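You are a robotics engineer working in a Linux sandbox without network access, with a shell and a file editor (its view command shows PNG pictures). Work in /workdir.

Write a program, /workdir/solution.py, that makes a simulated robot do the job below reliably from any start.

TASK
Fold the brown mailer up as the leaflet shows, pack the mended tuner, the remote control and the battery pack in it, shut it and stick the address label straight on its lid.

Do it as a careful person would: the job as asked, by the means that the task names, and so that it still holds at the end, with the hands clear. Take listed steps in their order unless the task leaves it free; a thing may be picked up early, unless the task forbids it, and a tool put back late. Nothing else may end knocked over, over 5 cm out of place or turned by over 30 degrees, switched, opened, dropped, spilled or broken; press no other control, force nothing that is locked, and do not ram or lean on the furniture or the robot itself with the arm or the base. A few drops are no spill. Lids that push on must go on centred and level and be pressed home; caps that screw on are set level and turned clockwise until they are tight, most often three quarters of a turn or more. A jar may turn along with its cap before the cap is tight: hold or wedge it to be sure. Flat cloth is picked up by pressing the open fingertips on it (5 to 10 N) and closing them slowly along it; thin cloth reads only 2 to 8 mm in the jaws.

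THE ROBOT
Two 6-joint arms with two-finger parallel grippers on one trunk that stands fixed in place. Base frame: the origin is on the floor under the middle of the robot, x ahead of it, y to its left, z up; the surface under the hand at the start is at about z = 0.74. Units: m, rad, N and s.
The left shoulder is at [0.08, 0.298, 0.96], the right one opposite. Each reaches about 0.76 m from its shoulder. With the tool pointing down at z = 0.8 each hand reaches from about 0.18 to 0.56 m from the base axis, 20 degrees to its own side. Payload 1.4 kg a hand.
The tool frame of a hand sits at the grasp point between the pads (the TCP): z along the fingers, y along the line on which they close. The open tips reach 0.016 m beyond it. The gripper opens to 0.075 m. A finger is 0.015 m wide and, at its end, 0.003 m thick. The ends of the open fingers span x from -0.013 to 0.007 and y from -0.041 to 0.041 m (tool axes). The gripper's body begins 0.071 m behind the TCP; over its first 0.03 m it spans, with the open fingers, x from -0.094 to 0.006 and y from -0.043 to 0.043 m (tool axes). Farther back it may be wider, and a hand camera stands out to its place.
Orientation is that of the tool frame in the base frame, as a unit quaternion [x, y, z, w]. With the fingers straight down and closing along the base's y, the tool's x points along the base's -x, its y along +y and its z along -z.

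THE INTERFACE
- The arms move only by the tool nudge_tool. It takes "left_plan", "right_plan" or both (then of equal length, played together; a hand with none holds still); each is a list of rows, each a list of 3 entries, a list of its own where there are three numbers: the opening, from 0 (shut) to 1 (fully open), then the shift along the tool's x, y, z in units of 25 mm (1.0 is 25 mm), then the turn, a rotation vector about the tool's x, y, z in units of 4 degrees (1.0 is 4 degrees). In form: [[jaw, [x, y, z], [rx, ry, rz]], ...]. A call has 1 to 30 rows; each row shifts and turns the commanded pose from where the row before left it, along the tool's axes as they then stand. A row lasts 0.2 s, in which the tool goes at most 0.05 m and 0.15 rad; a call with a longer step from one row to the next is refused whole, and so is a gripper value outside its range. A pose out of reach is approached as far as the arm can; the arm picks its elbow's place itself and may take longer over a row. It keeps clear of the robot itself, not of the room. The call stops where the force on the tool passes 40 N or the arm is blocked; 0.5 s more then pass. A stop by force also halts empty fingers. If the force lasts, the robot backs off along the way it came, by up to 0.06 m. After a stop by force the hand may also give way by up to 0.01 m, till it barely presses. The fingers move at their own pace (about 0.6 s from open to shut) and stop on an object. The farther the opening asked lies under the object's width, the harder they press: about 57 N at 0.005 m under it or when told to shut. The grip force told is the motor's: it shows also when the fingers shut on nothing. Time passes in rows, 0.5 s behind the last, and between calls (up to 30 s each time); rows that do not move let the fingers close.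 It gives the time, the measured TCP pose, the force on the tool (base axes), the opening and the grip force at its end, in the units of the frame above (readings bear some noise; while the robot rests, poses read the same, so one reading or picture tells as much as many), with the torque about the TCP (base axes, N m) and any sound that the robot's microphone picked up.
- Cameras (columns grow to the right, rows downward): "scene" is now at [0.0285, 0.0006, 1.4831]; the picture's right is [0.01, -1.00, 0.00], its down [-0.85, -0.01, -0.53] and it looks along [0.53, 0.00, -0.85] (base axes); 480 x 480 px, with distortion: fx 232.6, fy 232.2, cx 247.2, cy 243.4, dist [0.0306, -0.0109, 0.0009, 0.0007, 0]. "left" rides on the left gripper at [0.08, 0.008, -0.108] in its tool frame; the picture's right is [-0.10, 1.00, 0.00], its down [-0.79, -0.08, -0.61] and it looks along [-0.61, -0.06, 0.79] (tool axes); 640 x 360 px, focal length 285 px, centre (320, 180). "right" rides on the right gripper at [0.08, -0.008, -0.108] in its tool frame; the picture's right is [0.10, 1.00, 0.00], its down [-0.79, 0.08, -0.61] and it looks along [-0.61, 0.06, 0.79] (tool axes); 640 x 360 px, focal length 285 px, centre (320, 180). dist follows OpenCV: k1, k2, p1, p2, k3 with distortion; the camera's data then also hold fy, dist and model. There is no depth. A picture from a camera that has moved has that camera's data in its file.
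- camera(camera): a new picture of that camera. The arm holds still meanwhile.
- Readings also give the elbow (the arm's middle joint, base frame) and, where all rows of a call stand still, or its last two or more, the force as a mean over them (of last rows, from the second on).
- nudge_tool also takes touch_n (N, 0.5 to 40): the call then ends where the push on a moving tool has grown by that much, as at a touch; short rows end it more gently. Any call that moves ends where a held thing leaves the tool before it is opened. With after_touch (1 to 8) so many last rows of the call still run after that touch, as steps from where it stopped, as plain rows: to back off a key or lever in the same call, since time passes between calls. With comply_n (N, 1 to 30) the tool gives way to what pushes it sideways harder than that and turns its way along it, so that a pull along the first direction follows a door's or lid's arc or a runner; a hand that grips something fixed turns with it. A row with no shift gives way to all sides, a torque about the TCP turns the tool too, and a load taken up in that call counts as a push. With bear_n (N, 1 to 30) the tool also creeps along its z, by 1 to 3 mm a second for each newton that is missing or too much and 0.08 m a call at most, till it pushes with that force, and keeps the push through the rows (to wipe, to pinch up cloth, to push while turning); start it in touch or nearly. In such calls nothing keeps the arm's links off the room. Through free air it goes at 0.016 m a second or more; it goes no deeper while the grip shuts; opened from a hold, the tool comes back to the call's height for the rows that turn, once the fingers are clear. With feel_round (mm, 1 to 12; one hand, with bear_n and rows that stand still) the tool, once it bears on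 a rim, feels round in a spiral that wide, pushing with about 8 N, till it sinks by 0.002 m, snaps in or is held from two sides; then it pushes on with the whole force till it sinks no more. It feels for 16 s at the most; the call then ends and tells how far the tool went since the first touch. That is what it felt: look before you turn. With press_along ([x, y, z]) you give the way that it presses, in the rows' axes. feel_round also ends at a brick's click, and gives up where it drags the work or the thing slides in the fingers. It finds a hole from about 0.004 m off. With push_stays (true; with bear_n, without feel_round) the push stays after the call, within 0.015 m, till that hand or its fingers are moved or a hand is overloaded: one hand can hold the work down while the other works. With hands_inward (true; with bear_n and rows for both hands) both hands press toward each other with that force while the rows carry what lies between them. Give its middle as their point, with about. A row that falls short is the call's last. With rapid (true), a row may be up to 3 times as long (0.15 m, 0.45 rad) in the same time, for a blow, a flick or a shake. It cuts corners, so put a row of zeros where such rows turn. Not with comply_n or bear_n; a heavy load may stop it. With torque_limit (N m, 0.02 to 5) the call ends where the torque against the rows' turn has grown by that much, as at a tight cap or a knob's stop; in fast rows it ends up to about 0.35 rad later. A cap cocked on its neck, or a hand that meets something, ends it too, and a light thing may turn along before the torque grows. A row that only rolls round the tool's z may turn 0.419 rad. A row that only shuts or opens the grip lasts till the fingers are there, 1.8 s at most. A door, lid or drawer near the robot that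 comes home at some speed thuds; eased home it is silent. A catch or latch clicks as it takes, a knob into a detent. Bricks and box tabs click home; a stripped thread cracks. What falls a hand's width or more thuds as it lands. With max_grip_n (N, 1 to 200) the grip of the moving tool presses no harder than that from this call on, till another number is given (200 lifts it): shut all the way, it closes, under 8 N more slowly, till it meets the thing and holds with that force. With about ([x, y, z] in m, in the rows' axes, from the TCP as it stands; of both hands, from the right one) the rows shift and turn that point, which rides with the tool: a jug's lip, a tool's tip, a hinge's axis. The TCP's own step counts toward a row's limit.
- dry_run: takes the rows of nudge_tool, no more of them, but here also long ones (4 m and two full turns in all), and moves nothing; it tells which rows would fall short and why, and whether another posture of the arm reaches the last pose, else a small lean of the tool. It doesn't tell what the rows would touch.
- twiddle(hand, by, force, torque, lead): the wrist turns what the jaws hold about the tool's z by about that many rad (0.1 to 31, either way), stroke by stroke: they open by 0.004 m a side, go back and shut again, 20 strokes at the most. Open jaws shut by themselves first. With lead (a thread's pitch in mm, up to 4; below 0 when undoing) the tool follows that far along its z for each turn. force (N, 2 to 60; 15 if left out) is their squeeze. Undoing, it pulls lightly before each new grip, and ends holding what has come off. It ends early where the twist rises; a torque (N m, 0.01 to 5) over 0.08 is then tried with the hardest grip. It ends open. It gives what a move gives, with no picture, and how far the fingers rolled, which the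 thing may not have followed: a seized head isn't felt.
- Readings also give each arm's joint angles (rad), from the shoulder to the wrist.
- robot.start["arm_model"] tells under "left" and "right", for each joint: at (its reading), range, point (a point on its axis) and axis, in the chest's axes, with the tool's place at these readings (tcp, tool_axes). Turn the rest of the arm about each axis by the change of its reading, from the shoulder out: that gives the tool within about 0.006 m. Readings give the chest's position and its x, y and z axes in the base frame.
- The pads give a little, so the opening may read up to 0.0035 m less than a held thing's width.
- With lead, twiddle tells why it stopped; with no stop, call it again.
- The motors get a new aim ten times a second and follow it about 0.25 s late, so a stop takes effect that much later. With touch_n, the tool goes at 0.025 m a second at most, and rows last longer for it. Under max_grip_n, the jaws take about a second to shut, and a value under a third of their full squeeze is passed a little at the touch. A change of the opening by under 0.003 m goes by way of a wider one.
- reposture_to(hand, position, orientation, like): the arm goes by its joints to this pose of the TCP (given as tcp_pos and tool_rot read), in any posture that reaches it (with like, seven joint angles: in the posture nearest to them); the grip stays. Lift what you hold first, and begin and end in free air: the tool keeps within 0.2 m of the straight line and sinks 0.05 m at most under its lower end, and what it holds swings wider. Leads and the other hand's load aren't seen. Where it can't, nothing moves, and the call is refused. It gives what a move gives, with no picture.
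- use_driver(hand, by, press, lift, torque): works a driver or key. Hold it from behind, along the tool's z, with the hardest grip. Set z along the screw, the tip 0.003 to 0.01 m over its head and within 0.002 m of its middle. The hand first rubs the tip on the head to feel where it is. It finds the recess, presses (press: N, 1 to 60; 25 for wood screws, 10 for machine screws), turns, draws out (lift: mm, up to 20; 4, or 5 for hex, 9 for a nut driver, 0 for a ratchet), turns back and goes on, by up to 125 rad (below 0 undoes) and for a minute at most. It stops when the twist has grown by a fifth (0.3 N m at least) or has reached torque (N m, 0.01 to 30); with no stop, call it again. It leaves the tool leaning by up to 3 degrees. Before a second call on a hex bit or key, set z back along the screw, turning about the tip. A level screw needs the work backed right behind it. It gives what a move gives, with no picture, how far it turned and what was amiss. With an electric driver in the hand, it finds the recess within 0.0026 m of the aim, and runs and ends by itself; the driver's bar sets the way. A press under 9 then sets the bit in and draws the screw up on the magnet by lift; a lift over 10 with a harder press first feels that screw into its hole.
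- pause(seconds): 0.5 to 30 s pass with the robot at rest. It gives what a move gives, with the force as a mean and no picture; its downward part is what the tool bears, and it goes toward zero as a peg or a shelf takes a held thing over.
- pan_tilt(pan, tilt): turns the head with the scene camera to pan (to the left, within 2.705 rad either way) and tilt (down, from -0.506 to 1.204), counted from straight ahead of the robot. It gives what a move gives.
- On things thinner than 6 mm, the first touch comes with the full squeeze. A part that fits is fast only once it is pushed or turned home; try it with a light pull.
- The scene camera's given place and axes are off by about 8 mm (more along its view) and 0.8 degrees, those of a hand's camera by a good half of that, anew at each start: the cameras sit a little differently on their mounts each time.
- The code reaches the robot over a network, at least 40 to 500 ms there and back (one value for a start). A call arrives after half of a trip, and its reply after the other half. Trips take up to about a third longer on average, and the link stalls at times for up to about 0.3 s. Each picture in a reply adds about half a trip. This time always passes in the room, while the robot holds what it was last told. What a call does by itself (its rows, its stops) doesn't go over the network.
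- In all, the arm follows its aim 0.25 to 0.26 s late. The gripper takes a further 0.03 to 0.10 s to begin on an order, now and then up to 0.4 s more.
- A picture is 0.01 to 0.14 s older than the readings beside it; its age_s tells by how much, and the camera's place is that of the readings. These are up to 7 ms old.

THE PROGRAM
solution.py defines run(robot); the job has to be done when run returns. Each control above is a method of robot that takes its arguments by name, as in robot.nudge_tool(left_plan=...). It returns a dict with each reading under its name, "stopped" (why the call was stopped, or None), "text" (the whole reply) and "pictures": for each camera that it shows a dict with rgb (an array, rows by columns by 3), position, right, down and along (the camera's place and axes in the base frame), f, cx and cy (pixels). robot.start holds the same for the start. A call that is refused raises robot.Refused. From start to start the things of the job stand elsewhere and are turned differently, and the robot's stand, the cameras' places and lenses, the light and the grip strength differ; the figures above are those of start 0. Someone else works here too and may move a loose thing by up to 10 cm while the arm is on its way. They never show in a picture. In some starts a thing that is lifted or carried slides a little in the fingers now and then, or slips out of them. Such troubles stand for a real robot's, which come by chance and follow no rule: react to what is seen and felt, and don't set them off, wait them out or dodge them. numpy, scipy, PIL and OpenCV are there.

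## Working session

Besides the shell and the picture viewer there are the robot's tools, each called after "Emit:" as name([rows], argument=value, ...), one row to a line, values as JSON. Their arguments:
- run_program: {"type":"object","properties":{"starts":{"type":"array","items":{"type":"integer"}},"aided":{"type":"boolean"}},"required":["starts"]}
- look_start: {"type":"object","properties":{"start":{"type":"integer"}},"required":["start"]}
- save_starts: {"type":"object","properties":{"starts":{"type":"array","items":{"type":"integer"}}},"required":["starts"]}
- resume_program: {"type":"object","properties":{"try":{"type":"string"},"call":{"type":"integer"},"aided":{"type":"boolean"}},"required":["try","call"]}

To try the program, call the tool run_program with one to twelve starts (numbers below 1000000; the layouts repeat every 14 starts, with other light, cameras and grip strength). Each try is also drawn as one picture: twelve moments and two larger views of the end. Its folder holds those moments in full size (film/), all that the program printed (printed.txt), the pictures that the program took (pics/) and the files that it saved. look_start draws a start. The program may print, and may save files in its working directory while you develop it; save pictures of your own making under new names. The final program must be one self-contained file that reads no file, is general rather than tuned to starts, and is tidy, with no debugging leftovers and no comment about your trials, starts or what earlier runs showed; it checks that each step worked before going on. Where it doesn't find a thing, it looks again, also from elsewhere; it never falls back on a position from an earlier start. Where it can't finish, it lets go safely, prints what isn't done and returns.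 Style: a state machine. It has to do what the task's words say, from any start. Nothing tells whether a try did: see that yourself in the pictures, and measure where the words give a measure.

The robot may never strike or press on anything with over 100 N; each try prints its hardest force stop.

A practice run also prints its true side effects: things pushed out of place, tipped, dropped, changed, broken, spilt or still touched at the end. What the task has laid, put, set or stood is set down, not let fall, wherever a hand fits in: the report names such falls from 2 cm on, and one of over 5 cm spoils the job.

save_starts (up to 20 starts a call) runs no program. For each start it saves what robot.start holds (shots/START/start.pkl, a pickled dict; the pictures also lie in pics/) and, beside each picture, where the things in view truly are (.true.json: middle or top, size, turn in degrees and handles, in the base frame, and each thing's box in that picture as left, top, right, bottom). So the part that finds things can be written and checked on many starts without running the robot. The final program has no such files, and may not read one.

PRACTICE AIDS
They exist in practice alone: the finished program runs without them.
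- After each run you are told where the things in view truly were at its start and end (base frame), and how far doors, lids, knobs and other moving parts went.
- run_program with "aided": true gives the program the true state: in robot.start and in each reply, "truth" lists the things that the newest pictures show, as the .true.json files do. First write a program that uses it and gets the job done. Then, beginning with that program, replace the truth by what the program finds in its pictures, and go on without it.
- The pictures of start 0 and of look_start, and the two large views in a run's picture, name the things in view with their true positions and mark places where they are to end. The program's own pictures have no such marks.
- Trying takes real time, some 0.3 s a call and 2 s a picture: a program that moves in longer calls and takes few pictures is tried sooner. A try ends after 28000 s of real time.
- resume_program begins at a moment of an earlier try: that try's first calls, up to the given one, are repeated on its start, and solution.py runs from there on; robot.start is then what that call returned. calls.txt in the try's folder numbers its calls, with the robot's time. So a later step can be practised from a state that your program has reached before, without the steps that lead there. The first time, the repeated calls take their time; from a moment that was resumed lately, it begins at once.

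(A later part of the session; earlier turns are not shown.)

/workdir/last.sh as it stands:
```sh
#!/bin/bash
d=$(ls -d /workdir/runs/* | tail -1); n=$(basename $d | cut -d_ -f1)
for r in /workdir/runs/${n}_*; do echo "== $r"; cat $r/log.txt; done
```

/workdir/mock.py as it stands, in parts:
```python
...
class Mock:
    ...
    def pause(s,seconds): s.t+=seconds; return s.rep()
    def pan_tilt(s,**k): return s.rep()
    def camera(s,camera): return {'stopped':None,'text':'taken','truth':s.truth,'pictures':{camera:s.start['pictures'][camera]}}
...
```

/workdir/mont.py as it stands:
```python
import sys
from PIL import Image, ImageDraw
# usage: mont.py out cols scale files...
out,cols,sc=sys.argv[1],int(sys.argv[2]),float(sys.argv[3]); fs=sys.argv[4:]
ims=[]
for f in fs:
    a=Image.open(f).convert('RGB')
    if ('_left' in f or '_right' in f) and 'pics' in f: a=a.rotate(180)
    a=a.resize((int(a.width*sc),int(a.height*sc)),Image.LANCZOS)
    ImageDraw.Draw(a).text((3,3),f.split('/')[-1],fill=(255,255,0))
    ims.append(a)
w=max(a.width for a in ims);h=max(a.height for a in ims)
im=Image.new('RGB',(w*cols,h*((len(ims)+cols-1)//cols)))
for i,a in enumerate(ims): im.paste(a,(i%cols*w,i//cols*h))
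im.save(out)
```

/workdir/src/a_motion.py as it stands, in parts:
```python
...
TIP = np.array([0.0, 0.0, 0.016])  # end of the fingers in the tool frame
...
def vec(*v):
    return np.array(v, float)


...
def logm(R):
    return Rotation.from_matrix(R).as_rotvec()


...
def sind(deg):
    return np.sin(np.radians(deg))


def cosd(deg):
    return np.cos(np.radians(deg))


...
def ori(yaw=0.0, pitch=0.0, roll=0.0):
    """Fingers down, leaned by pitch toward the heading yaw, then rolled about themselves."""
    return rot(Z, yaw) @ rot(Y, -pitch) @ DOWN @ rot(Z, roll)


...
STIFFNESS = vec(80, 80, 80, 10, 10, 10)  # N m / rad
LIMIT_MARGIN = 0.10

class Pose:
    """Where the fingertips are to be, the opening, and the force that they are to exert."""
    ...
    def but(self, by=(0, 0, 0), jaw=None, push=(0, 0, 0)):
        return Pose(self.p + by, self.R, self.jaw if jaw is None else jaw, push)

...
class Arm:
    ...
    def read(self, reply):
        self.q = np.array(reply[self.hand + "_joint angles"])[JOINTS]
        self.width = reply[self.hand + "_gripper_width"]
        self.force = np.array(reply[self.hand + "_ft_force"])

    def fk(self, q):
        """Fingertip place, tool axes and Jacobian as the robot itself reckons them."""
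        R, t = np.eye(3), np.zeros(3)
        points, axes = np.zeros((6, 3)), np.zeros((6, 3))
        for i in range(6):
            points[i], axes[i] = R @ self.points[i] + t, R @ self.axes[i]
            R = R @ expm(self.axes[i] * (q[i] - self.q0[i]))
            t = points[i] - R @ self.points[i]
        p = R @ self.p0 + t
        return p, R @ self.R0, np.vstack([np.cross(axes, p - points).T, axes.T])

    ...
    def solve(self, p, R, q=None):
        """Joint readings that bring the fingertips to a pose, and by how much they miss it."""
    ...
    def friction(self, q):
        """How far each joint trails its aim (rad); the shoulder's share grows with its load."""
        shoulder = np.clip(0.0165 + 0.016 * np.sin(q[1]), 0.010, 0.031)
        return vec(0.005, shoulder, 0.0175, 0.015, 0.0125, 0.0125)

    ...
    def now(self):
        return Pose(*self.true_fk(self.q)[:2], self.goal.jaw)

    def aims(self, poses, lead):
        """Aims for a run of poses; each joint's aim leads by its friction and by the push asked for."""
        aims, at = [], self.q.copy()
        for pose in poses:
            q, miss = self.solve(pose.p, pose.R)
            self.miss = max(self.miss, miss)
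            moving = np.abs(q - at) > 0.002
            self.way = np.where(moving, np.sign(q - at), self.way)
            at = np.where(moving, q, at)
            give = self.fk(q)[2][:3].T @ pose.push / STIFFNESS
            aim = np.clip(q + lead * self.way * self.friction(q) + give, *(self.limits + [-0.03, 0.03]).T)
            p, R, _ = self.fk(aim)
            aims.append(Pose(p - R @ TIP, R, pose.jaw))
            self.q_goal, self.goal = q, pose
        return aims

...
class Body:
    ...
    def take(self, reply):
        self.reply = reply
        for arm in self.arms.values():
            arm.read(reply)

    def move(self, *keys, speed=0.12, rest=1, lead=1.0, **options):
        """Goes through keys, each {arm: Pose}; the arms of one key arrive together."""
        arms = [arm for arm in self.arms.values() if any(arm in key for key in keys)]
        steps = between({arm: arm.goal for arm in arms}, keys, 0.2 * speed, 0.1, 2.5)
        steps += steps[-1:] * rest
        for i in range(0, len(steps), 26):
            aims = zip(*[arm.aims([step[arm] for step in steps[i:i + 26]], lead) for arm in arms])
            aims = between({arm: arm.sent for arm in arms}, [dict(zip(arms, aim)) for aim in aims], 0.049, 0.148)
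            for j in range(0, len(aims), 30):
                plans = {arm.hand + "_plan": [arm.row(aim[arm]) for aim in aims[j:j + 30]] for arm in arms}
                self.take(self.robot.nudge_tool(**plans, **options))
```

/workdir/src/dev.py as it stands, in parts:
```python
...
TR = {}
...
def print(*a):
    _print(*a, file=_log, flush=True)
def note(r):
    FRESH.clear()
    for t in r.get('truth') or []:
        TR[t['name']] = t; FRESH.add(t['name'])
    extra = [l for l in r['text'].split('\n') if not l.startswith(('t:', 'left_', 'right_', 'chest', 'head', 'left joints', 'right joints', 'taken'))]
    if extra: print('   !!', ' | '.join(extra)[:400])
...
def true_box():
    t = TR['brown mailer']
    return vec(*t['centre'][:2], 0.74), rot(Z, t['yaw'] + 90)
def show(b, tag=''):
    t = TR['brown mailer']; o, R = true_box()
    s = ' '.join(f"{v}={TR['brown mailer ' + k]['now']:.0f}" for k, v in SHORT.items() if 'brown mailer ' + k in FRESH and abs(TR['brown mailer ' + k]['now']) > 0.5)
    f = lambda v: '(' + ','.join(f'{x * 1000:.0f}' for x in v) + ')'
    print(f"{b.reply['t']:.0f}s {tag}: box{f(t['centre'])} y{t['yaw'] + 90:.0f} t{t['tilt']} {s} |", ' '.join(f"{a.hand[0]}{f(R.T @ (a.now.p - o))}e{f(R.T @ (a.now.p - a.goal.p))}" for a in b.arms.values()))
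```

View /workdir/v/a.png

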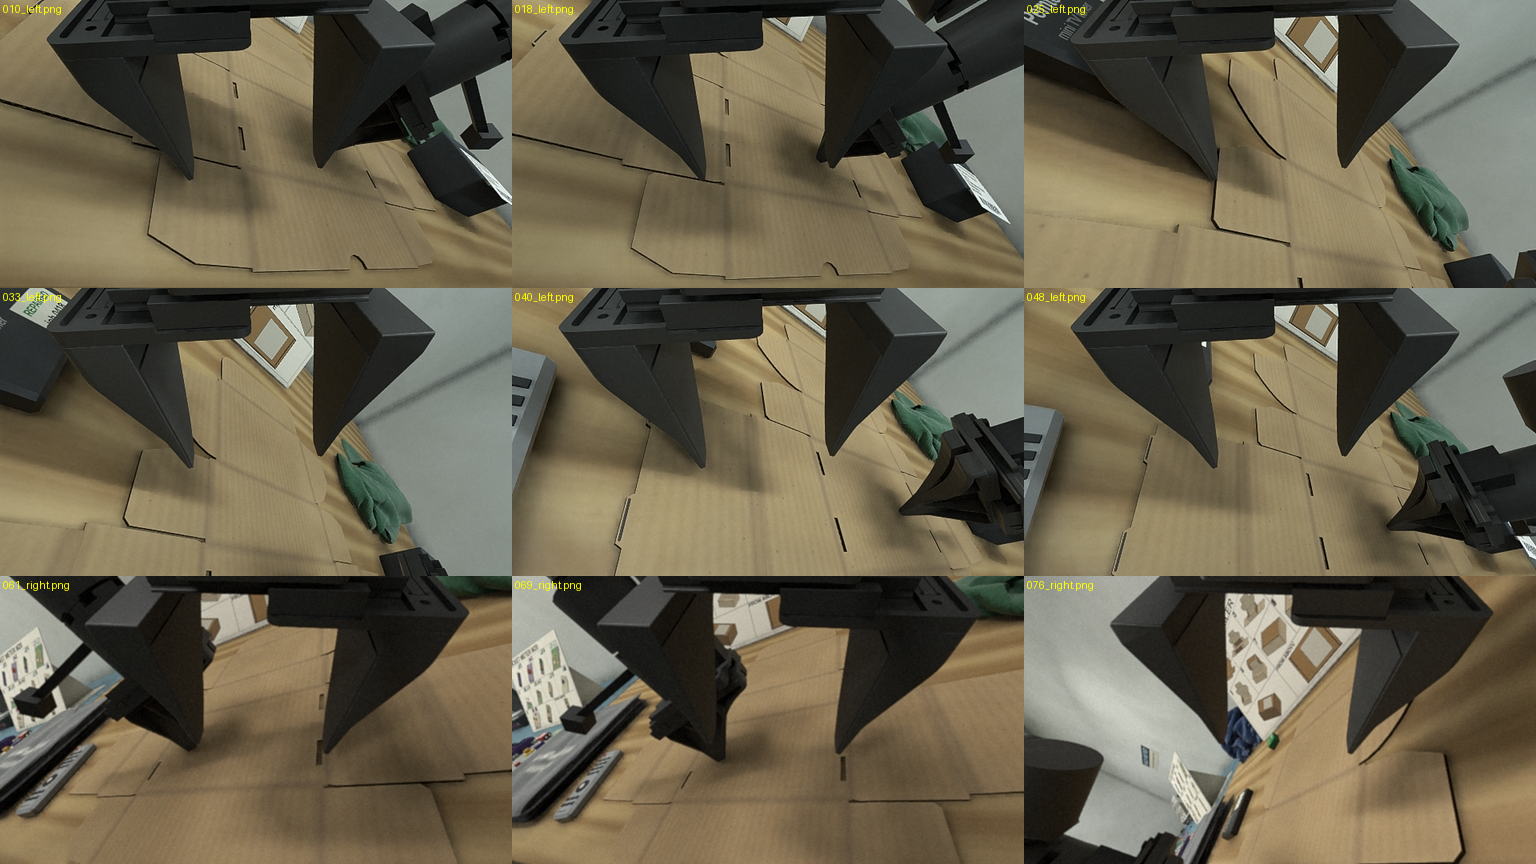

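```bash
cd /workdir; grep "stopped in" runs/008_start11/log.txt; python3 -c "
import pickle,numpy as np,sys
sys.path.insert(0,'src')
from a_motion import *
np.set_printoptions(precision=4,suppress=True,linewidth=200)
for s in (2,11):
  L=pickle.load(open(f'runs/004_start{s}/log.pkl','rb'));st=pickle.load(open(f'shots/{s}/start.pkl','rb'))
  for h in ('left','right'):
    a=Arm(st,h);T=[];E=[];D=[]
    for l in L[:-4]:
        qc,q,F,M,p,r=l[h];pt,R,J=a.fk(q)
        Mt=np.array(M)+np.cross(-R@TIP,F)
        T.append(J.T@np.r_[F,Mt]);E.append(q-qc);D.append(np.r_[pt-R@TIP-p,logm(R@Rotation.from_quat(r).as_matrix().T)])
    T=np.array(T);E=np.array(E)
    k=[np.polyfit(E[:,i],T[:,i],1) for i in range(6)]
    print('k',np.array(k)[:,0],'b',np.array(k)[:,1],'res rad',np.std(T/STIFFNESS-E,0),'fk',np.std(D,0))
"
```

```text
   !! stops so far: 1, the hardest at 40 N | stopped in row 3 (left hand): the force on the tool passed its limit at 40 N (the readings are from after the stop); the commanded pose is now the measured one
k [ 24.0606 -19.4995  73.5473 -52.5095  -5.188    8.5386] b [-0.069   0.1697  0.1133  0.1439  0.0123 -0.0094] res rad [0.0051 0.0235 0.005  0.097  0.0236 0.0077] fk [0.0003 0.0002 0.0003 0.001  0.0012 0.0011]
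k [ 27.2547 -22.5959  69.381  -45.297   -2.9566   3.887 ] b [ 0.002   0.0788 -0.2196  0.0696 -0.0032 -0.0023] res rad [0.0044 0.023  0.0057 0.1027 0.0201 0.0101] fk [0.0002 0.0003 0.0003 0.0009 0.0013 0.0012]
k [ 26.5084 -19.6449  71.2347 -44.3791  -5.7982   9.6885] b [ 0.0075  0.1052 -0.019   0.1138 -0.0039  0.0159] res rad [0.0056 0.0242 0.0051 0.103  0.0261 0.0071] fk [0.0003 0.0002 0.0003 0.001  0.0013 0.0011]
k [ 29.0837 -22.4376  65.1563 -43.1775  -5.3298   4.4158] b [ 0.0004  0.0844 -0.1249  0.155  -0.0003 -0.004 ] res rad [0.0057 0.0234 0.0064 0.102  0.0244 0.011 ] fk [0.0002 0.0003 0.0003 0.001  0.0012 0.0011]
```

```bash
cd /workdir; python3 - <<'EOF'
s=open('src/a_motion.py').read()
s=s.replace("""            arm.read(reply)

    def move""","""            arm.read(reply)
            if "commanded pose is now the measured one" in reply["text"]:
                arm.aim_is_reading(reply)

    def move""")
s=s.replace("""    def fk(self, q):""","""    def aim_is_reading(self, reply):
        self.sent = Pose(reply[self.hand + "_tcp_pos"], Rotation.from_quat(reply[self.hand + "_tool_rot"]).as_matrix(), self.sent.jaw)

    def fk(self, q):""",1)
open('src/a_motion.py','w').write(s)
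s=open('src/dev.py').read()
s=s.replace("'taken'))","'taken', 'stops so far'))").replace("""{f(R.T @ (a.now.p - a.goal.p))}" for""","""{f(R.T @ (a.now.p - a.goal.p))}F{f(R.T @ a.force / 1000)}" for""")
open('src/dev.py','w').write(s)
EOF
cat > src/exp5.py <<'EOF'
def run(robot):
    b=Body(robot);L,Rt=b.left,b.right
    home={L:Pose([0.27,0.42,0.97],ori(0)),Rt:Pose([0.27,-0.42,0.97],ori(0))}
    b.move(home)
    note(robot.camera(camera='scene'));show(b,'home')
    for a in (L,Rt):
        b.take(robot.reposture_to(hand=a.hand,position=a.sent.p.tolist(),orientation=Rotation.from_matrix(a.sent.R).as_quat().tolist(),like=np.insert(a.q,2,0).tolist()));show(b,'repost')
    for s,A,Hd,tests in ((1,L,Rt,[('fe',-0.095,0.1005,0.056,30,0.075,4),('be',0.10,0.1005,0.056,45,0.075,4),('wall',0,0.103,0.148,30,0.075,5)]),
                         (-1,Rt,L,[('fe',-0.095,0.1005,0.056,15,0.075,4),('be',0.10,0.1005,0.056,58,0.075,4)])):
      for name,u,v0,ln,tilt,jaw,F in tests:
        o,B=true_box()
        P=lambda u,v,z,R,jaw=0,push=(0,0,0):Pose(o+B@vec(u,s*v,z),B@R,jaw,B@(vec(*push)*[1,s,1]))
        RH=ori(s*70,15)
        if name=='fe':
            b.move({Hd:P(0,-0.05,0.15,RH)},{Hd:P(0,-0.03,0.025,RH)})
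            b.move({Hd:P(0,-0.03,-0.002,RH)},{Hd:P(0,-0.03,0.003,RH,push=(0,0,-14))},speed=0.02);show(b,'hold')
        RL=ori(-s*90,tilt,-s*90)
        fy=RL[:,1]*np.sign(RL[2,1])   # toward the upper finger
        def FP(v,z,push=(0,0,0)):
            p=P(u,v,z,RL,jaw,push);p.p+=B@fy*(jaw/2+0.002);return p
        fing=lambda:B.T@(A.now.p-o-A.now.R[:,1]*np.sign(A.now.R[2,1])*(jaw/2+0.002))
        def sh(t):
            show(b,t+str((fing()*1000).round().astype(int)))
        b.move({A:FP(v0+ln+0.016,0.08)},{A:FP(v0+ln+0.016,0.022)})
        b.move({A:FP(v0+ln+0.016,-0.006)},speed=0.02);sh(f'{s} {name} tilt{tilt}')
        z0=fing()[2]
        b.move({A:FP(v0+ln-0.022,z0-0.004)},speed=0.02);sh('push')
        ln=abs(fing()[1])-v0
        b.move({A:FP(v0+ln,z0,(0,-F,-2))},speed=0.02);sh('ff')
        note(robot.camera(camera=A.hand))
        for z in (0.004,0.010,0.018,0.03):
            a=np.degrees(np.arcsin(min(1,z/ln)))
            b.move({A:FP(v0+ln*cosd(a),z0+z,(0,-F*cosd(a),-F*sind(a)))},speed=0.01);sh(f'arc{a:.0f}')
        note(robot.camera(camera=A.hand))
        b.move({A:FP(v0+ln+0.02,z)});sh('off')
        b.move({A:FP(v0+ln+0.02,0.09)})
      b.move({Hd:Hd.goal.but(by=(0,0,0.1))})
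      b.move(home);show(b,'home')
    note(robot.camera(camera='scene'));show(b,'end')
EOF
cat src/a_motion.py src/dev.py src/exp5.py > solution.py; python3 mock.py 11 2>&1 | tail -1;  sed -i 's/    def pan_tilt/    def reposture_to(s,**k): return s.rep()\n    def pan_tilt/' mock.py; python3 mock.py 11
```

```text
AttributeError: 'Mock' object has no attribute 'reposture_to'
time 150 calls 59
```

Emit:
run_program(starts=[11], aided=true)

```text
start 11: the program ran to its end; ended at 165 s after 73 calls; force stops 0; side effects: none; picture: runs/009_start11/film.png
truly, at the start (base frame, m): brown mailer middle [0.386, -0.011, 0.741], turned -87.0 degrees; mended tuner middle [0.547, 0.233, 0.749], turned 5.0 degrees; brown mailer inside top [0.39, -0.011, 0.743], turned -87.0 degrees; remote control middle [0.358, 0.298, 0.748], turned -81.0 degrees; battery pack middle [0.706, 0.187, 0.748], turned -135.0 degrees; address label middle [0.378, -0.364, 0.815], turned -98.0 degrees; brown mailer right front ear middle [0.293, -0.145, 0.741], turned to -0.0 degrees (shut 90.0, open 0.0); brown mailer right outer wall middle [0.393, -0.151, 0.741], turned to -0.0 degrees (shut 90.0, open 0.0); brown mailer front wall middle [0.286, -0.016, 0.741], turned to 0.0 degrees (shut 90.0, open 0.0); brown mailer right wall top middle [0.395, -0.191, 0.741], turned to 0.0 degrees (shut 90.0, open 0.0); brown mailer right inner wall middle [0.397, -0.23, 0.741], turned to 0.0 degrees (shut 90.0, open 0.0); folded grey t-shirt middle [0.458, 0.511, 0.769], turned -89.0 degrees; brown mailer right back ear middle [0.491, -0.135, 0.741], turned to 0.0 degrees (shut 90.0, open 0.0); folded grey t-shirt middle [0.475, 0.516, 0.749], turned -91.0 degrees; brown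 mailer back wall middle [0.487, -0.006, 0.741], turned to 0.0 degrees (shut 90.0, open 0.0); brown mailer left front ear middle [0.281, 0.113, 0.741], turned to -0.0 degrees (shut 90.0, open 0.0)
truly, at the end (base frame, m): brown mailer middle [0.388, -0.015, 0.742], turned -90.0 degrees; mended tuner middle [0.547, 0.233, 0.749], turned 5.0 degrees; brown mailer inside top [0.392, -0.015, 0.743], turned -90.0 degrees; remote control middle [0.358, 0.298, 0.748], turned -81.0 degrees; battery pack middle [0.706, 0.187, 0.748], turned -135.0 degrees; address label middle [0.378, -0.364, 0.815], turned -98.0 degrees; label feeder middle [0.411, -0.368, 0.777], turned -98.0 degrees; folded grey t-shirt middle [0.458, 0.511, 0.769], turned -89.0 degrees; folded grey t-shirt middle [0.475, 0.516, 0.749], turned -91.0 degrees; brown mailer right inner wall middle [0.387, -0.234, 0.742], turned to 0.0 degrees (shut 90.0, open 0.0); brown mailer left inner wall middle [0.388, 0.204, 0.742], turned to 0.0 degrees (shut 90.0, open 0.0); brown mailer right wall top middle [0.387, -0.195, 0.742], turned to -0.0 degrees (shut 90.0, open 0.0); brown mailer left wall top middle [0.388, 0.165, 0.742], turned to -0.0 degrees (shut 90.0, open 0.0); brown mailer right front ear middle [0.288, -0.143, 0.742], turned to 0.0 degrees (shut 90.0, open 0.0); brown mailer right outer wall middle [0.387, -0.155, 0.742], turned to 0.0 degrees (shut 90.0, open 0.0); brown mailer left front ear middle [0.289, 0.114, 0.742], turned to 0.0 degrees (shut 90.0, open 0.0)
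truly, parts that move: brown mailer right front ear turns from 90 (shut) to 0 (open) degrees: -0 at the start, -0 to -0 on the way, 0 at the end; brown mailer right outer wall turns from 90 (shut) to 0 (open) degrees: -0 at the start, -0 to -0 on the way, 0 at the end; brown mailer front wall turns from 90 (shut) to 0 (open) degrees: 0 at the start, 0 to 0 on the way, 0 at the end; brown mailer right wall top turns from 90 (shut) to 0 (open) degrees: 0 at the start, 0 to 0 on the way, -0 at the end; brown mailer right inner wall turns from 90 (shut) to 0 (open) degrees: 0 at the start, 0 to 0 on the way, 0 at the end; brown mailer right back ear turns from 90 (shut) to 0 (open) degrees: 0 at the start, 0 to 1.3 on the way, 1.2 at the end; brown mailer back wall turns from 90 (shut) to 0 (open) degrees: 0 at the start, 0 to 0 on the way, -0 at the end; brown mailer left front ear turns from 90 (shut) to 0 (open) degrees: -0 at the start, -0 to -0 on the way, 0 at the end
```

```bash
cd /workdir; bash last.sh | sed -E 's/box\([0-9,-]*\)//' | cut -c1-250
```

```text
== /workdir/runs/009_start11
4s home:  y3 t0  | l(-93,437,229)e(0,0,-1)F(4,3,2) r(-137,-401,229)e(0,1,-1)F(-2,3,-2)
5s repost:  y3 t0  | l(-94,437,229)e(-0,0,-1)F(2,2,2) r(-136,-402,229)e(1,0,-1)F(-2,1,-1)
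6s repost:  y3 t0  | l(-94,437,229)e(-0,0,-1)F(3,2,1) r(-136,-402,229)e(1,0,-1)F(-4,2,-2)
16s hold:  y3 t0  | l(-94,436,228)e(-1,-0,-2)F(3,3,1) r(-3,-33,3)e(-3,-3,-0)F(0,0,7)
23s 1 fe tilt30[-100  177    0]:  y3 t0  | l(-100,142,19)e(-5,4,5)F(-0,5,15) r(-3,-33,3)e(-3,-3,-0)F(1,0,7)
26s push[-100  174    0]:  y3 t0  | l(-98,137,14)e(-3,37,-1)F(-2,17,22) r(-3,-33,3)e(-3,-3,-0)F(0,1,7)
29s ff[-96 165   2]:  y3 t0  | l(-97,131,23)e(-2,-8,4)F(2,-1,-1) r(-3,-33,3)e(-3,-3,-0)F(0,-0,9)
32s arc3[-88 163   6]:  y3 t0  | l(-88,129,27)e(7,-10,4)F(0,-0,-4) r(-3,-33,3)e(-3,-3,-0)F(1,-0,8)
34s arc8[-86 162  12]:  y3 t0  | l(-87,129,33)e(8,-10,4)F(-1,-0,-3) r(-3,-33,3)e(-3,-3,-0)F(0,-0,8)
36s arc14[-87 160  20]:  y3 t0  | l(-88,127,41)e(7,-10,4)F(-0,-0,-3) r(-3,-33,3)e(-3,-3,-0)F(1,0,8)
38s arc24[-89 157  32]:  y3 t0  | l(-90,124,53)e(5,-9,4)F(0,1,-2) r(-3,-33,3)e(-3,-3,-0)F(-1,-0,8)
40s off[-99 193  29]:  y3 t0  | l(-99,159,49)e(-4,-0,-1)F(2,-1,-2) r(-3,-33,3)e(-3,-3,-0)F(0,0,8)
48s 1 be tilt45[ 97 173  -1]:  y3 t0  | l(97,145,27)e(-3,1,5)F(-2,1,5) r(-2,-34,3)e(-2,-4,-0)F(0,-0,8)
51s push[107 145   0]:  y-1 t0  | l(97,128,28)e(7,11,5)F(-5,4,5) r(-3,-33,2)e(-3,-7,-1)F(0,-0,7)
53s ff[108 146   2]:  y-1 t0  | l(97,130,30)e(7,1,2)F(7,3,0) r(-2,-32,3)e(-2,-7,-0)F(-1,-1,8)
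56s arc5[106 145   2]:  y-1 t0  | l(95,129,30)e(5,0,-1)F(6,3,-1) r(-2,-32,3)e(-2,-7,-0)F(-0,-1,9)
58s arc13[106 145   5]:  y-1 t0 lbe=3 | l(95,129,33)e(5,1,-4)F(1,4,-3) r(-2,-32,3)e(-2,-7,-0)F(0,-0,8)
60s arc24[106 144  10]:  y-1 t0 lbe=7 | l(95,128,38)e(5,3,-7)F(1,3,-3) r(-2,-32,3)e(-2,-7,-0)F(-1,-1,8)
62s arc42[107 143  17]:  y-1 t0 lbe=14 | l(96,126,44)e(5,9,-14)F(3,4,-2) r(-2,-32,3)e(-2,-7,-0)F(0,-1,8)
65s off[ 98 168  26]:  y-1 t0  | l(86,152,54)e(-2,3,-4)F(5,0,-2) r(-2,-32,3)e(-2,-7,-0)F(-0,-0,8)
72s 1 wall tilt30[ -4 267  -1]:  y-1 t0  | l(-4,233,19)e(-4,0,5)F(-1,0,6) r(-2,-32,3)e(-2,-7,-0)F(-0,-1,7)
75s push[  0 251   0]:  y-1 t0  | l(1,216,18)e(1,21,4)F(2,6,4) r(-2,-33,3)e(-2,-8,-0)F(-1,-1,8)
78s ff[  3 240   7]:  y-1 t0  | l(2,208,29)e(2,-11,10)F(-1,-0,-0) r(-2,-32,3)e(-2,-8,-0)F(-0,-1,9)
80s arc2[  1 239   9]:  y-1 t0  | l(1,207,31)e(1,-12,8)F(-1,0,-2) r(-3,-32,3)e(-3,-8,-0)F(0,-1,9)
82s arc4[ -1 239  11]:  y-1 t0  | l(-1,207,32)e(-1,-11,4)F(-1,0,-2) r(-3,-32,3)e(-3,-8,-0)F(-0,-1,8)
84s arc7[ -2 238  18]:  y-1 t0  | l(-2,206,40)e(-2,-11,3)F(-0,0,-3) r(-3,-32,3)e(-3,-8,-0)F(-1,-0,8)
86s arc12[ -2 234  30]:  y-1 t0  | l(-2,202,51)e(-2,-13,3)F(-1,1,-2) r(-3,-32,3)e(-3,-8,-0)F(-0,-1,8)
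88s off[  0 272  27]:  y-1 t0  | l(1,239,47)e(1,1,-2)F(-3,-0,1) r(-3,-32,3)e(-3,-8,-0)F(-0,-1,8)
97s home:  y-1 t0  | l(-125,436,228)e(-1,1,-2)F(0,-0,-3) r(-111,-404,229)e(-1,1,-1)F(-3,3,-2)
107s hold:  y-1 t0  | l(-2,36,5)e(-2,6,2)F(1,0,8) r(-111,-405,230)e(-1,0,0)F(-3,2,-1)
114s -1 fe tilt15[ -99 -175    0]:  y-1 t0  | l(-3,36,5)e(-3,6,2)F(0,0,9) r(-99,-137,10)e(-4,-3,6)F(0,-2,11)
117s push[-100 -168    1]:  y-1 t0  | l(-2,36,5)e(-2,6,2)F(0,0,10) r(-100,-129,6)e(-5,-33,-0)F(-2,-9,10)
120s ff[-102 -164    1]:  y-1 t0  | l(-2,37,5)e(-2,7,2)F(1,1,10) r(-102,-126,11)e(-7,4,0)F(3,-1,-1)
122s arc3[ -91 -158    8]:  y-1 t0  | l(-3,36,5)e(-3,6,2)F(1,0,10) r(-91,-120,20)e(4,10,5)F(-1,0,-2)
124s arc8[ -87 -156   13]:  y-1 t0  | l(-3,36,5)e(-3,6,2)F(1,-0,9) r(-88,-118,25)e(7,11,4)F(-1,0,-4)
126s arc15[ -87 -153   21]:  y-1 t0  | l(-3,36,5)e(-3,6,2)F(0,-0,9) r(-87,-116,33)e(8,12,4)F(0,-1,-3)
129s arc26[ -90 -149   31]:  y-1 t0  | l(-3,36,5)e(-3,6,2)F(1,-0,10) r(-90,-112,43)e(5,11,3)F(-1,-2,-2)
131s off[-100 -183   32]:  y-1 t0  | l(-3,36,5)e(-3,6,2)F(-1,0,10) r(-99,-146,43)e(-4,5,2)F(3,1,-1)
139s -1 be tilt58[  99 -172    2]:  y-1 t0  | l(-2,36,5)e(-2,6,2)F(1,0,9) r(99,-152,35)e(-1,-0,8)F(-7,0,5)
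142s push[ 108 -153    2]:  y0 t0  | l(-3,36,5)e(-2,8,2)F(-0,1,10) r(105,-135,35)e(8,-18,4)F(5,-7,1)
144s ff[ 106 -153    1]:  y0 t0  | l(-3,36,5)e(-2,8,2)F(-0,2,10) r(102,-135,35)e(5,0,-0)F(-4,-2,5)
146s arc4[ 104 -153    3]:  y0 t0  | l(-3,36,5)e(-2,8,2)F(0,0,10) r(100,-135,36)e(3,0,-3)F(5,-3,-3)
148s arc11[  94 -147   10]:  y0 t0 rbe=1 | l(-3,36,5)e(-2,8,2)F(1,1,10) r(91,-130,43)e(-5,4,-2)F(5,-2,-3)
151s arc20[  91 -140   16]:  y0 t0 rbe=1 | l(-4,36,5)e(-3,8,2)F(0,-0,10) r(88,-123,50)e(-8,9,-3)F(6,-1,-2)
153s arc35[  91 -138   23]:  y0 t0 rbe=1 | l(-4,36,5)e(-3,8,2)F(1,1,9) r(89,-120,57)e(-8,6,-8)F(5,-2,-2)
155s off[  99 -175   30]:  y0 t0 rbe=1 | l(-4,36,5)e(-3,8,2)F(-1,0,9) r(95,-158,64)e(-1,-2,0)F(-4,2,2)
164s home:  y0 t0  | l(-118,436,228)e(0,1,-2)F(-2,-2,-2) r(-118,-403,231)e(-0,2,1)F(4,-1,1)
164s end:  y0 t0  | l(-118,436,228)e(0,1,-2)F(-2,-2,-2) r(-118,-403,231)e(-0,2,1)F(4,-1,1)
```

```bash
cd /workdir
cat > src/exp5.py <<'EOF'
def run(robot):
    b=Body(robot);L,Rt=b.left,b.right
    home={L:Pose([0.27,0.42,0.97],ori(0)),Rt:Pose([0.27,-0.42,0.97],ori(0))}
    b.move(home)
    note(robot.camera(camera='scene'))
    for s,A,Hd,tests in ((1,L,Rt,[('fe',-0.095,0.1005,0.048,6,0.06,3),('wall',0,0.103,0.148,6,0.06,3)]),
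                         (-1,Rt,L,[('fe',-0.095,0.1005,0.048,12,0.06,2),('be',0.10,0.1005,0.048,6,0.06,3)])):
      for name,u,v0,ln,tilt,jaw,F in tests:
        o,B=true_box()
        P=lambda u,v,z,R,jaw=0,push=(0,0,0):Pose(o+B@vec(u,s*v,z),B@R,jaw,B@(vec(*push)*[1,s,1]))
        RH=ori(s*70,15)
        if name=='fe':
            b.move({Hd:P(0,-0.05,0.15,RH)},{Hd:P(0,-0.05,0.025,RH)})
            b.move({Hd:P(0,-0.05,-0.002,RH)},{Hd:P(0,-0.05,0.003,RH,push=(0,0,-20))},speed=0.02);show(b,'hold')
        def FP(v,z,tilt,push=(0,0,0)):
            RL=ori(-s*90,tilt,-s*90)
            p=P(u,v,z,RL,jaw,push);p.p-=B@RL[:,1]*s*(jaw/2);return p
        fing=lambda:B.T@(A.now.p-o+A.now.R[:,1]*s*(jaw/2))
        def sh(t):
            show(b,t+str((fing()*1000).round().astype(int))+str((B.T@A.force).round()))
        b.move({A:FP(v0+ln+0.012,0.08,tilt)},{A:FP(v0+ln+0.012,0.022,tilt)})
        b.move({A:FP(v0+ln+0.012,-0.005,tilt)},speed=0.02);sh(f'{s} {name} tilt{tilt}')
        z0=fing()[2]
        b.move({A:FP(v0+ln+0.012,z0,tilt,(0,0,-1.5))},{A:FP(v0+ln,z0,tilt,(0,-F-1.5,-1.5))},speed=0.01);sh('push')
        note(robot.camera(camera=A.hand))
        for z,t in ((0.006,tilt),(0.014,tilt),(0.02,25),(0.02,45)):
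            a=np.degrees(np.arcsin(min(1,z/ln)))
            b.move({A:FP(v0+ln*cosd(a),z0+z,t,(0,-F*cosd(a),-F*sind(a)))},speed=0.01);sh(f'arc{a:.0f} t{t}')
        note(robot.camera(camera=A.hand))
        was=int(a)
        for a in (45,70,90):
            b.move(*[{A:FP(v0+ln*cosd(a),z0+ln*sind(a),45,(0,-F*cosd(a),-F*sind(a)))} for a in range(was,a+1,5)],speed=0.03);sh(f'arc{a}');was=a
        b.move({A:FP(v0+ln+0.03,ln,20)});sh('off')
        b.move({A:FP(v0+ln+0.02,0.12,6)});sh('off')
      b.move({Hd:Hd.goal.but(by=(0,0,0.15))})
      b.move(home)
    note(robot.camera(camera='scene'));show(b,'end')
EOF
cat src/a_motion.py src/dev.py src/exp5.py > solution.py; python3 mock.py 11
```

```text
time 158 calls 57
```

Emit:
run_program(starts=[11], aided=true)

```text
start 11: the program ran to its end; ended at 169 s after 67 calls; force stops 0; side effects: none; picture: runs/010_start11/film.png
truly, at the start (base frame, m): brown mailer middle [0.386, -0.011, 0.741], turned -87.0 degrees; mended tuner middle [0.547, 0.233, 0.749], turned 5.0 degrees; brown mailer inside top [0.39, -0.011, 0.743], turned -87.0 degrees; remote control middle [0.358, 0.298, 0.748], turned -81.0 degrees; battery pack middle [0.706, 0.187, 0.748], turned -135.0 degrees; address label middle [0.378, -0.364, 0.815], turned -98.0 degrees; brown mailer right front ear middle [0.293, -0.145, 0.741], turned to -0.0 degrees (shut 90.0, open 0.0); brown mailer right outer wall middle [0.393, -0.151, 0.741], turned to -0.0 degrees (shut 90.0, open 0.0); brown mailer front wall middle [0.286, -0.016, 0.741], turned to 0.0 degrees (shut 90.0, open 0.0); brown mailer right wall top middle [0.395, -0.191, 0.741], turned to 0.0 degrees (shut 90.0, open 0.0); brown mailer right inner wall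 middle [0.397, -0.23, 0.741], turned to 0.0 degrees (shut 90.0, open 0.0); folded grey t-shirt middle [0.458, 0.511, 0.769], turned -89.0 degrees; brown mailer right back ear middle [0.491, -0.135, 0.741], turned to 0.0 degrees (shut 90.0, open 0.0); folded grey t-shirt middle [0.475, 0.516, 0.749], turned -91.0 degrees; brown mailer back wall middle [0.487, -0.006, 0.741], turned to 0.0 degrees (shut 90.0, open 0.0); brown mailer left front ear middle [0.281, 0.113, 0.741], turned to -0.0 degrees (shut 90.0, open 0.0)
truly, at the end (base frame, m): brown mailer middle [0.382, -0.011, 0.741], turned -87.0 degrees; mended tuner middle [0.547, 0.233, 0.749], turned 5.0 degrees; brown mailer inside top [0.386, -0.01, 0.743], turned -87.0 degrees; remote control middle [0.358, 0.298, 0.748], turned -81.0 degrees; battery pack middle [0.706, 0.187, 0.748], turned -135.0 degrees; address label middle [0.378, -0.364, 0.815], turned -98.0 degrees; label feeder middle [0.411, -0.368, 0.777], turned -98.0 degrees; folded grey t-shirt middle [0.458, 0.511, 0.769], turned -89.0 degrees; folded grey t-shirt middle [0.475, 0.516, 0.749], turned -91.0 degrees; brown mailer left inner wall middle [0.37, 0.208, 0.743], turned to 0.8 degrees (shut 90.0, open 0.0); brown mailer right inner wall middle [0.394, -0.229, 0.742], turned to 0.0 degrees (shut 90.0, open 0.0); brown mailer right wall top middle [0.391, -0.19, 0.742], turned to 0.0 degrees (shut 90.0, open 0.0); brown mailer left wall top middle [0.372, 0.169, 0.742], turned to 0.7 degrees (shut 90.0, open 0.0); brown mailer right front ear middle [0.29, -0.145, 0.742], turned to 0.0 degrees (shut 90.0, open 0.0); brown mailer right outer wall middle [0.389, -0.15, 0.741], turned to 0.0 degrees (shut 90.0, open 0.0); brown mailer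 left front ear middle [0.276, 0.113, 0.742], turned to 0.0 degrees (shut 90.0, open 0.0)
truly, parts that move: brown mailer right front ear turns from 90 (shut) to 0 (open) degrees: -0 at the start, -0.1 to -0 on the way, 0 at the end; brown mailer right outer wall turns from 90 (shut) to 0 (open) degrees: -0 at the start, -0 to -0 on the way, 0 at the end; brown mailer front wall turns from 90 (shut) to 0 (open) degrees: 0 at the start, 0 to 0 on the way, 0 at the end; brown mailer right wall top turns from 90 (shut) to 0 (open) degrees: 0 at the start, 0 to 0 on the way, 0 at the end; brown mailer right inner wall turns from 90 (shut) to 0 (open) degrees: 0 at the start, 0 to 0 on the way, 0 at the end; brown mailer right back ear turns from 90 (shut) to 0 (open) degrees: 0 at the start, -0.1 to 0 on the way, 0 at the end; brown mailer back wall turns from 90 (shut) to 0 (open) degrees: 0 at the start, 0 to 0 on the way, 0 at the end; brown mailer left front ear turns from 90 (shut) to 0 (open) degrees: -0 at the start, -0 to 8.5 on the way, 0 at the end
```

```bash
cd /workdir; bash last.sh | sed -E 's/box\([0-9,-]*\)//; s/\| l\(.*//' | cut -c1-250; rm v/a.png; python3 mont.py v/a.png 3 0.8 $(ls $(ls -d runs/* | tail -1)/pics/*.png | grep -v -E "000_|scene" | head -6)
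```

```text
== /workdir/runs/010_start11
14s hold:  y3 t0  
21s 1 fe tilt6[-100  164   -1][1. 2. 9.]:  y3 t0  
24s push[-97 154   0][-3.  9.  4.]:  y3 t0  
27s arc7 t6[-97 153   3][-0.  5. -3.]:  y3 t0 lfe=2 
29s arc17 t6[-98 153  10][-1.  5. -3.]:  y3 t0 lfe=8 
32s arc25 t25[-95 136  20][ 2. -3. -1.]:  y3 t0  
34s arc25 t45[-99 142  16][1. 0. 0.]:  y3 t0  
37s arc45[-93 133  31][-0.  1. -3.]:  y3 t0  
39s arc70[-93 119  41][-0.  1. -2.]:  y3 t0  
41s arc90[-99 109  39][-2.  1.  2.]:  y3 t0  
43s off[-93 176  49][ 0. -1. -2.]:  y3 t0  
45s off[-93 166 118][-2.  2. -1.]:  y3 t0  
51s 1 wall tilt6[ -4 264  -1][1. 1. 8.]:  y3 t0  
54s push[ -4 249   0][-2.  6.  2.]:  y3 t0  
56s arc2 t6[ -4 250   4][-1.  3. -2.]:  y3 t0 lo=1 
58s arc5 t6[ -3 250  10][-2.  3. -2.]:  y3 t0 lo=3 lt=1 li=1 
61s arc8 t25[ -4 243  19][ 3.  1. -2.]:  y3 t0 lt=1 li=1 
63s arc8 t45[ -4 242  19][-3. -2.  2.]:  y3 t0 lt=1 li=1 
69s arc45[ -2 208  97][-0.  1. -3.]:  y3 t0 lt=1 li=1 
74s arc70[ -2 156 130][ 0.  1. -2.]:  y3 t0 lt=1 li=1 
78s arc90[ -4 110 135][-4.  1.  0.]:  y3 t0 lt=1 
80s off[  0 280 147][-0. -0. -2.]:  y3 t0 lt=1 li=1 
82s off[ -3 271 118][1. 0. 2.]:  y3 t0 lt=1 li=1 
99s hold:  y3 t0 lt=1 li=1 
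106s -1 fe tilt12[-100 -163    2][ 0. -2. 12.]:  y3 t0 lt=1 
109s push[-100 -159    3][-3. -8.  7.]:  y3 t0 lt=1 
112s arc7 t12[ -95 -140   10][ 1. -1. -2.]:  y3 t0 lt=1 
114s arc17 t12[ -93 -139   17][-1. -1. -3.]:  y3 t0 lt=1 
117s arc25 t25[ -96 -140   21][ 3.  2. -2.]:  y3 t0 lt=1 
119s arc25 t45[-100 -142   20][-0.  1.  1.]:  y3 t0 lt=1 
122s arc45[ -93 -136   35][-0. -1. -2.]:  y3 t0 lt=1 
124s arc70[ -98 -120   42][ 4. -1. -2.]:  y3 t0 lt=1 li=1 
126s arc90[ -95 -105   45][-0. -1. -2.]:  y3 t0 lt=1 li=1 
128s off[ -95 -178   48][-0.  1. -2.]:  y3 t0 lt=1 
130s off[ -94 -169  119][-0. -1. -2.]:  y3 t0 lt=1 li=1 
136s -1 be tilt6[  97 -161    4][-1. -0.  7.]:  y3 t0 lt=1 
140s push[  98 -135    5][-8. -5.  3.]:  y3 t0 lt=1 
142s arc7 t6[ 100 -133    7][-1. -0. -2.]:  y3 t0 lt=1 
144s arc17 t6[  99 -132   14][-2. -1. -3.]:  y3 t0 lt=1 
147s arc25 t25[  96 -133   18][ 7.  0. -2.]:  y3 t0 lt=1 
149s arc25 t45[  94 -137   18][-0.  1.  1.]:  y3 t0 lt=1 
152s arc45[  97 -131   30][ 1. -1. -2.]:  y3 t0 lt=1 
154s arc70[ 101 -119   39][ 3. -1. -2.]:  y3 t0 lt=1 
157s arc90[ 101 -108   40][ 3. -1. -2.]:  y3 t0 lt=1 
159s off[ 100 -179   48][ 1.  0. -1.]:  y3 t0 lt=1 
160s off[ 102 -167  119][-7. -2. -1.]:  y3 t0 lt=1 li=1 
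168s end:  y3 t0 lt=1 li=1 
```

```bash
cd /workdir; python3 - <<'EOF'
s=open('src/a_motion.py').read()
s=s.replace("aim = np.clip(q + lead * self.way * self.friction(q) + give,","aim = np.clip(q + lead * self.way * self.friction(q) + give + LAG * (q - self.q_goal),")
s=s.replace("LIMIT_MARGIN = 0.10","LAG = vec(0, 0, 0, 0.45, 0.45, 0.45)  # rows by which the wrist follows later than the arm\nLIMIT_MARGIN = 0.10")
s=s.replace("keys, 0.2 * speed, 0.1, 2.5)","keys, 0.2 * speed, min(0.1, 0.02 + speed), 2.5)")
open('src/a_motion.py','w').write(s)
EOF
cat > src/exp6.py <<'EOF'
def run(robot):
    b=Body(robot);L,Rt=b.left,b.right
    home={L:Pose([0.27,0.47,0.97],ori(0)),Rt:Pose([0.27,-0.47,0.97],ori(0))}
    b.move(home)
    r=robot.camera(camera='scene');note(r)
    o,B=true_box()
    D={'scene':[r['pictures']['scene']],'truth':dict(TR),'start':{k:v for k,v in robot.start.items() if k!='pictures'},'shots':[],'touch':[]}
    b.take(robot.pan_tilt(pan=0,tilt=1.05))
    D['scene'].append(robot.camera(camera='scene')['pictures']['scene'])
    rng=np.random.default_rng(int(o[0]*1000))
    for A in (L,Rt):
        s=A.side
        for k in range(14):
            while 1:
                p=o+B@vec(rng.uniform(-0.08,0.14),s*rng.uniform(-0.08,0.16),rng.uniform(0.04,0.12))
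                R=ori(-s*rng.uniform(0,100),rng.uniform(-10,30),rng.uniform(-50,50))
                q,e=A.solve(p,R)
                if e<1e-4 and (p+R@vec(0.09,0,-0.124))[0]>0.2 and abs(q[5])<1.7:break
            b.move({A:Pose(p,R)},rest=3)
            D['shots'].append((A.hand,A.q.copy(),A.way.copy(),robot.camera(camera=A.hand)['pictures'][A.hand]))
            if k%3==0:
                b.move({A:Pose([p[0],p[1],0.765],R)})
                b.move({A:Pose([p[0],p[1],0.735],R)},speed=0.02)
                D['touch'].append((A.hand,A.q.copy(),A.force.copy()))
                b.move({A:Pose(p,R)});show(b,'touch')
        b.move({A:A.goal.but(by=(0,0,0.08))},home)
    D['end']=dict(TR)
    pickle.dump(D,open('cal.pkl','wb'))
EOF
cat src/a_motion.py src/dev.py src/exp6.py > solution.py; python3 mock.py 11; python3 mock.py 4; python3 mock.py 1
```

```text
   !! miss left 0.0067 [-0.442   0.0592  1.7634  1.3134  1.5681 -0.4573]
107s touch: box(386,-11,741) y3 t0  | l(-92,487,230)e(-2,0,0)F(0,0,0) r(55,-10,93)e(-6,-4,-0)F(0,0,0)
time 180 calls 62
   !! miss right 0.0155 [-0.5899  0.1267  1.6667  1.3482  1.5707 -0.5899]
time 183 calls 62
time 187 calls 61
```

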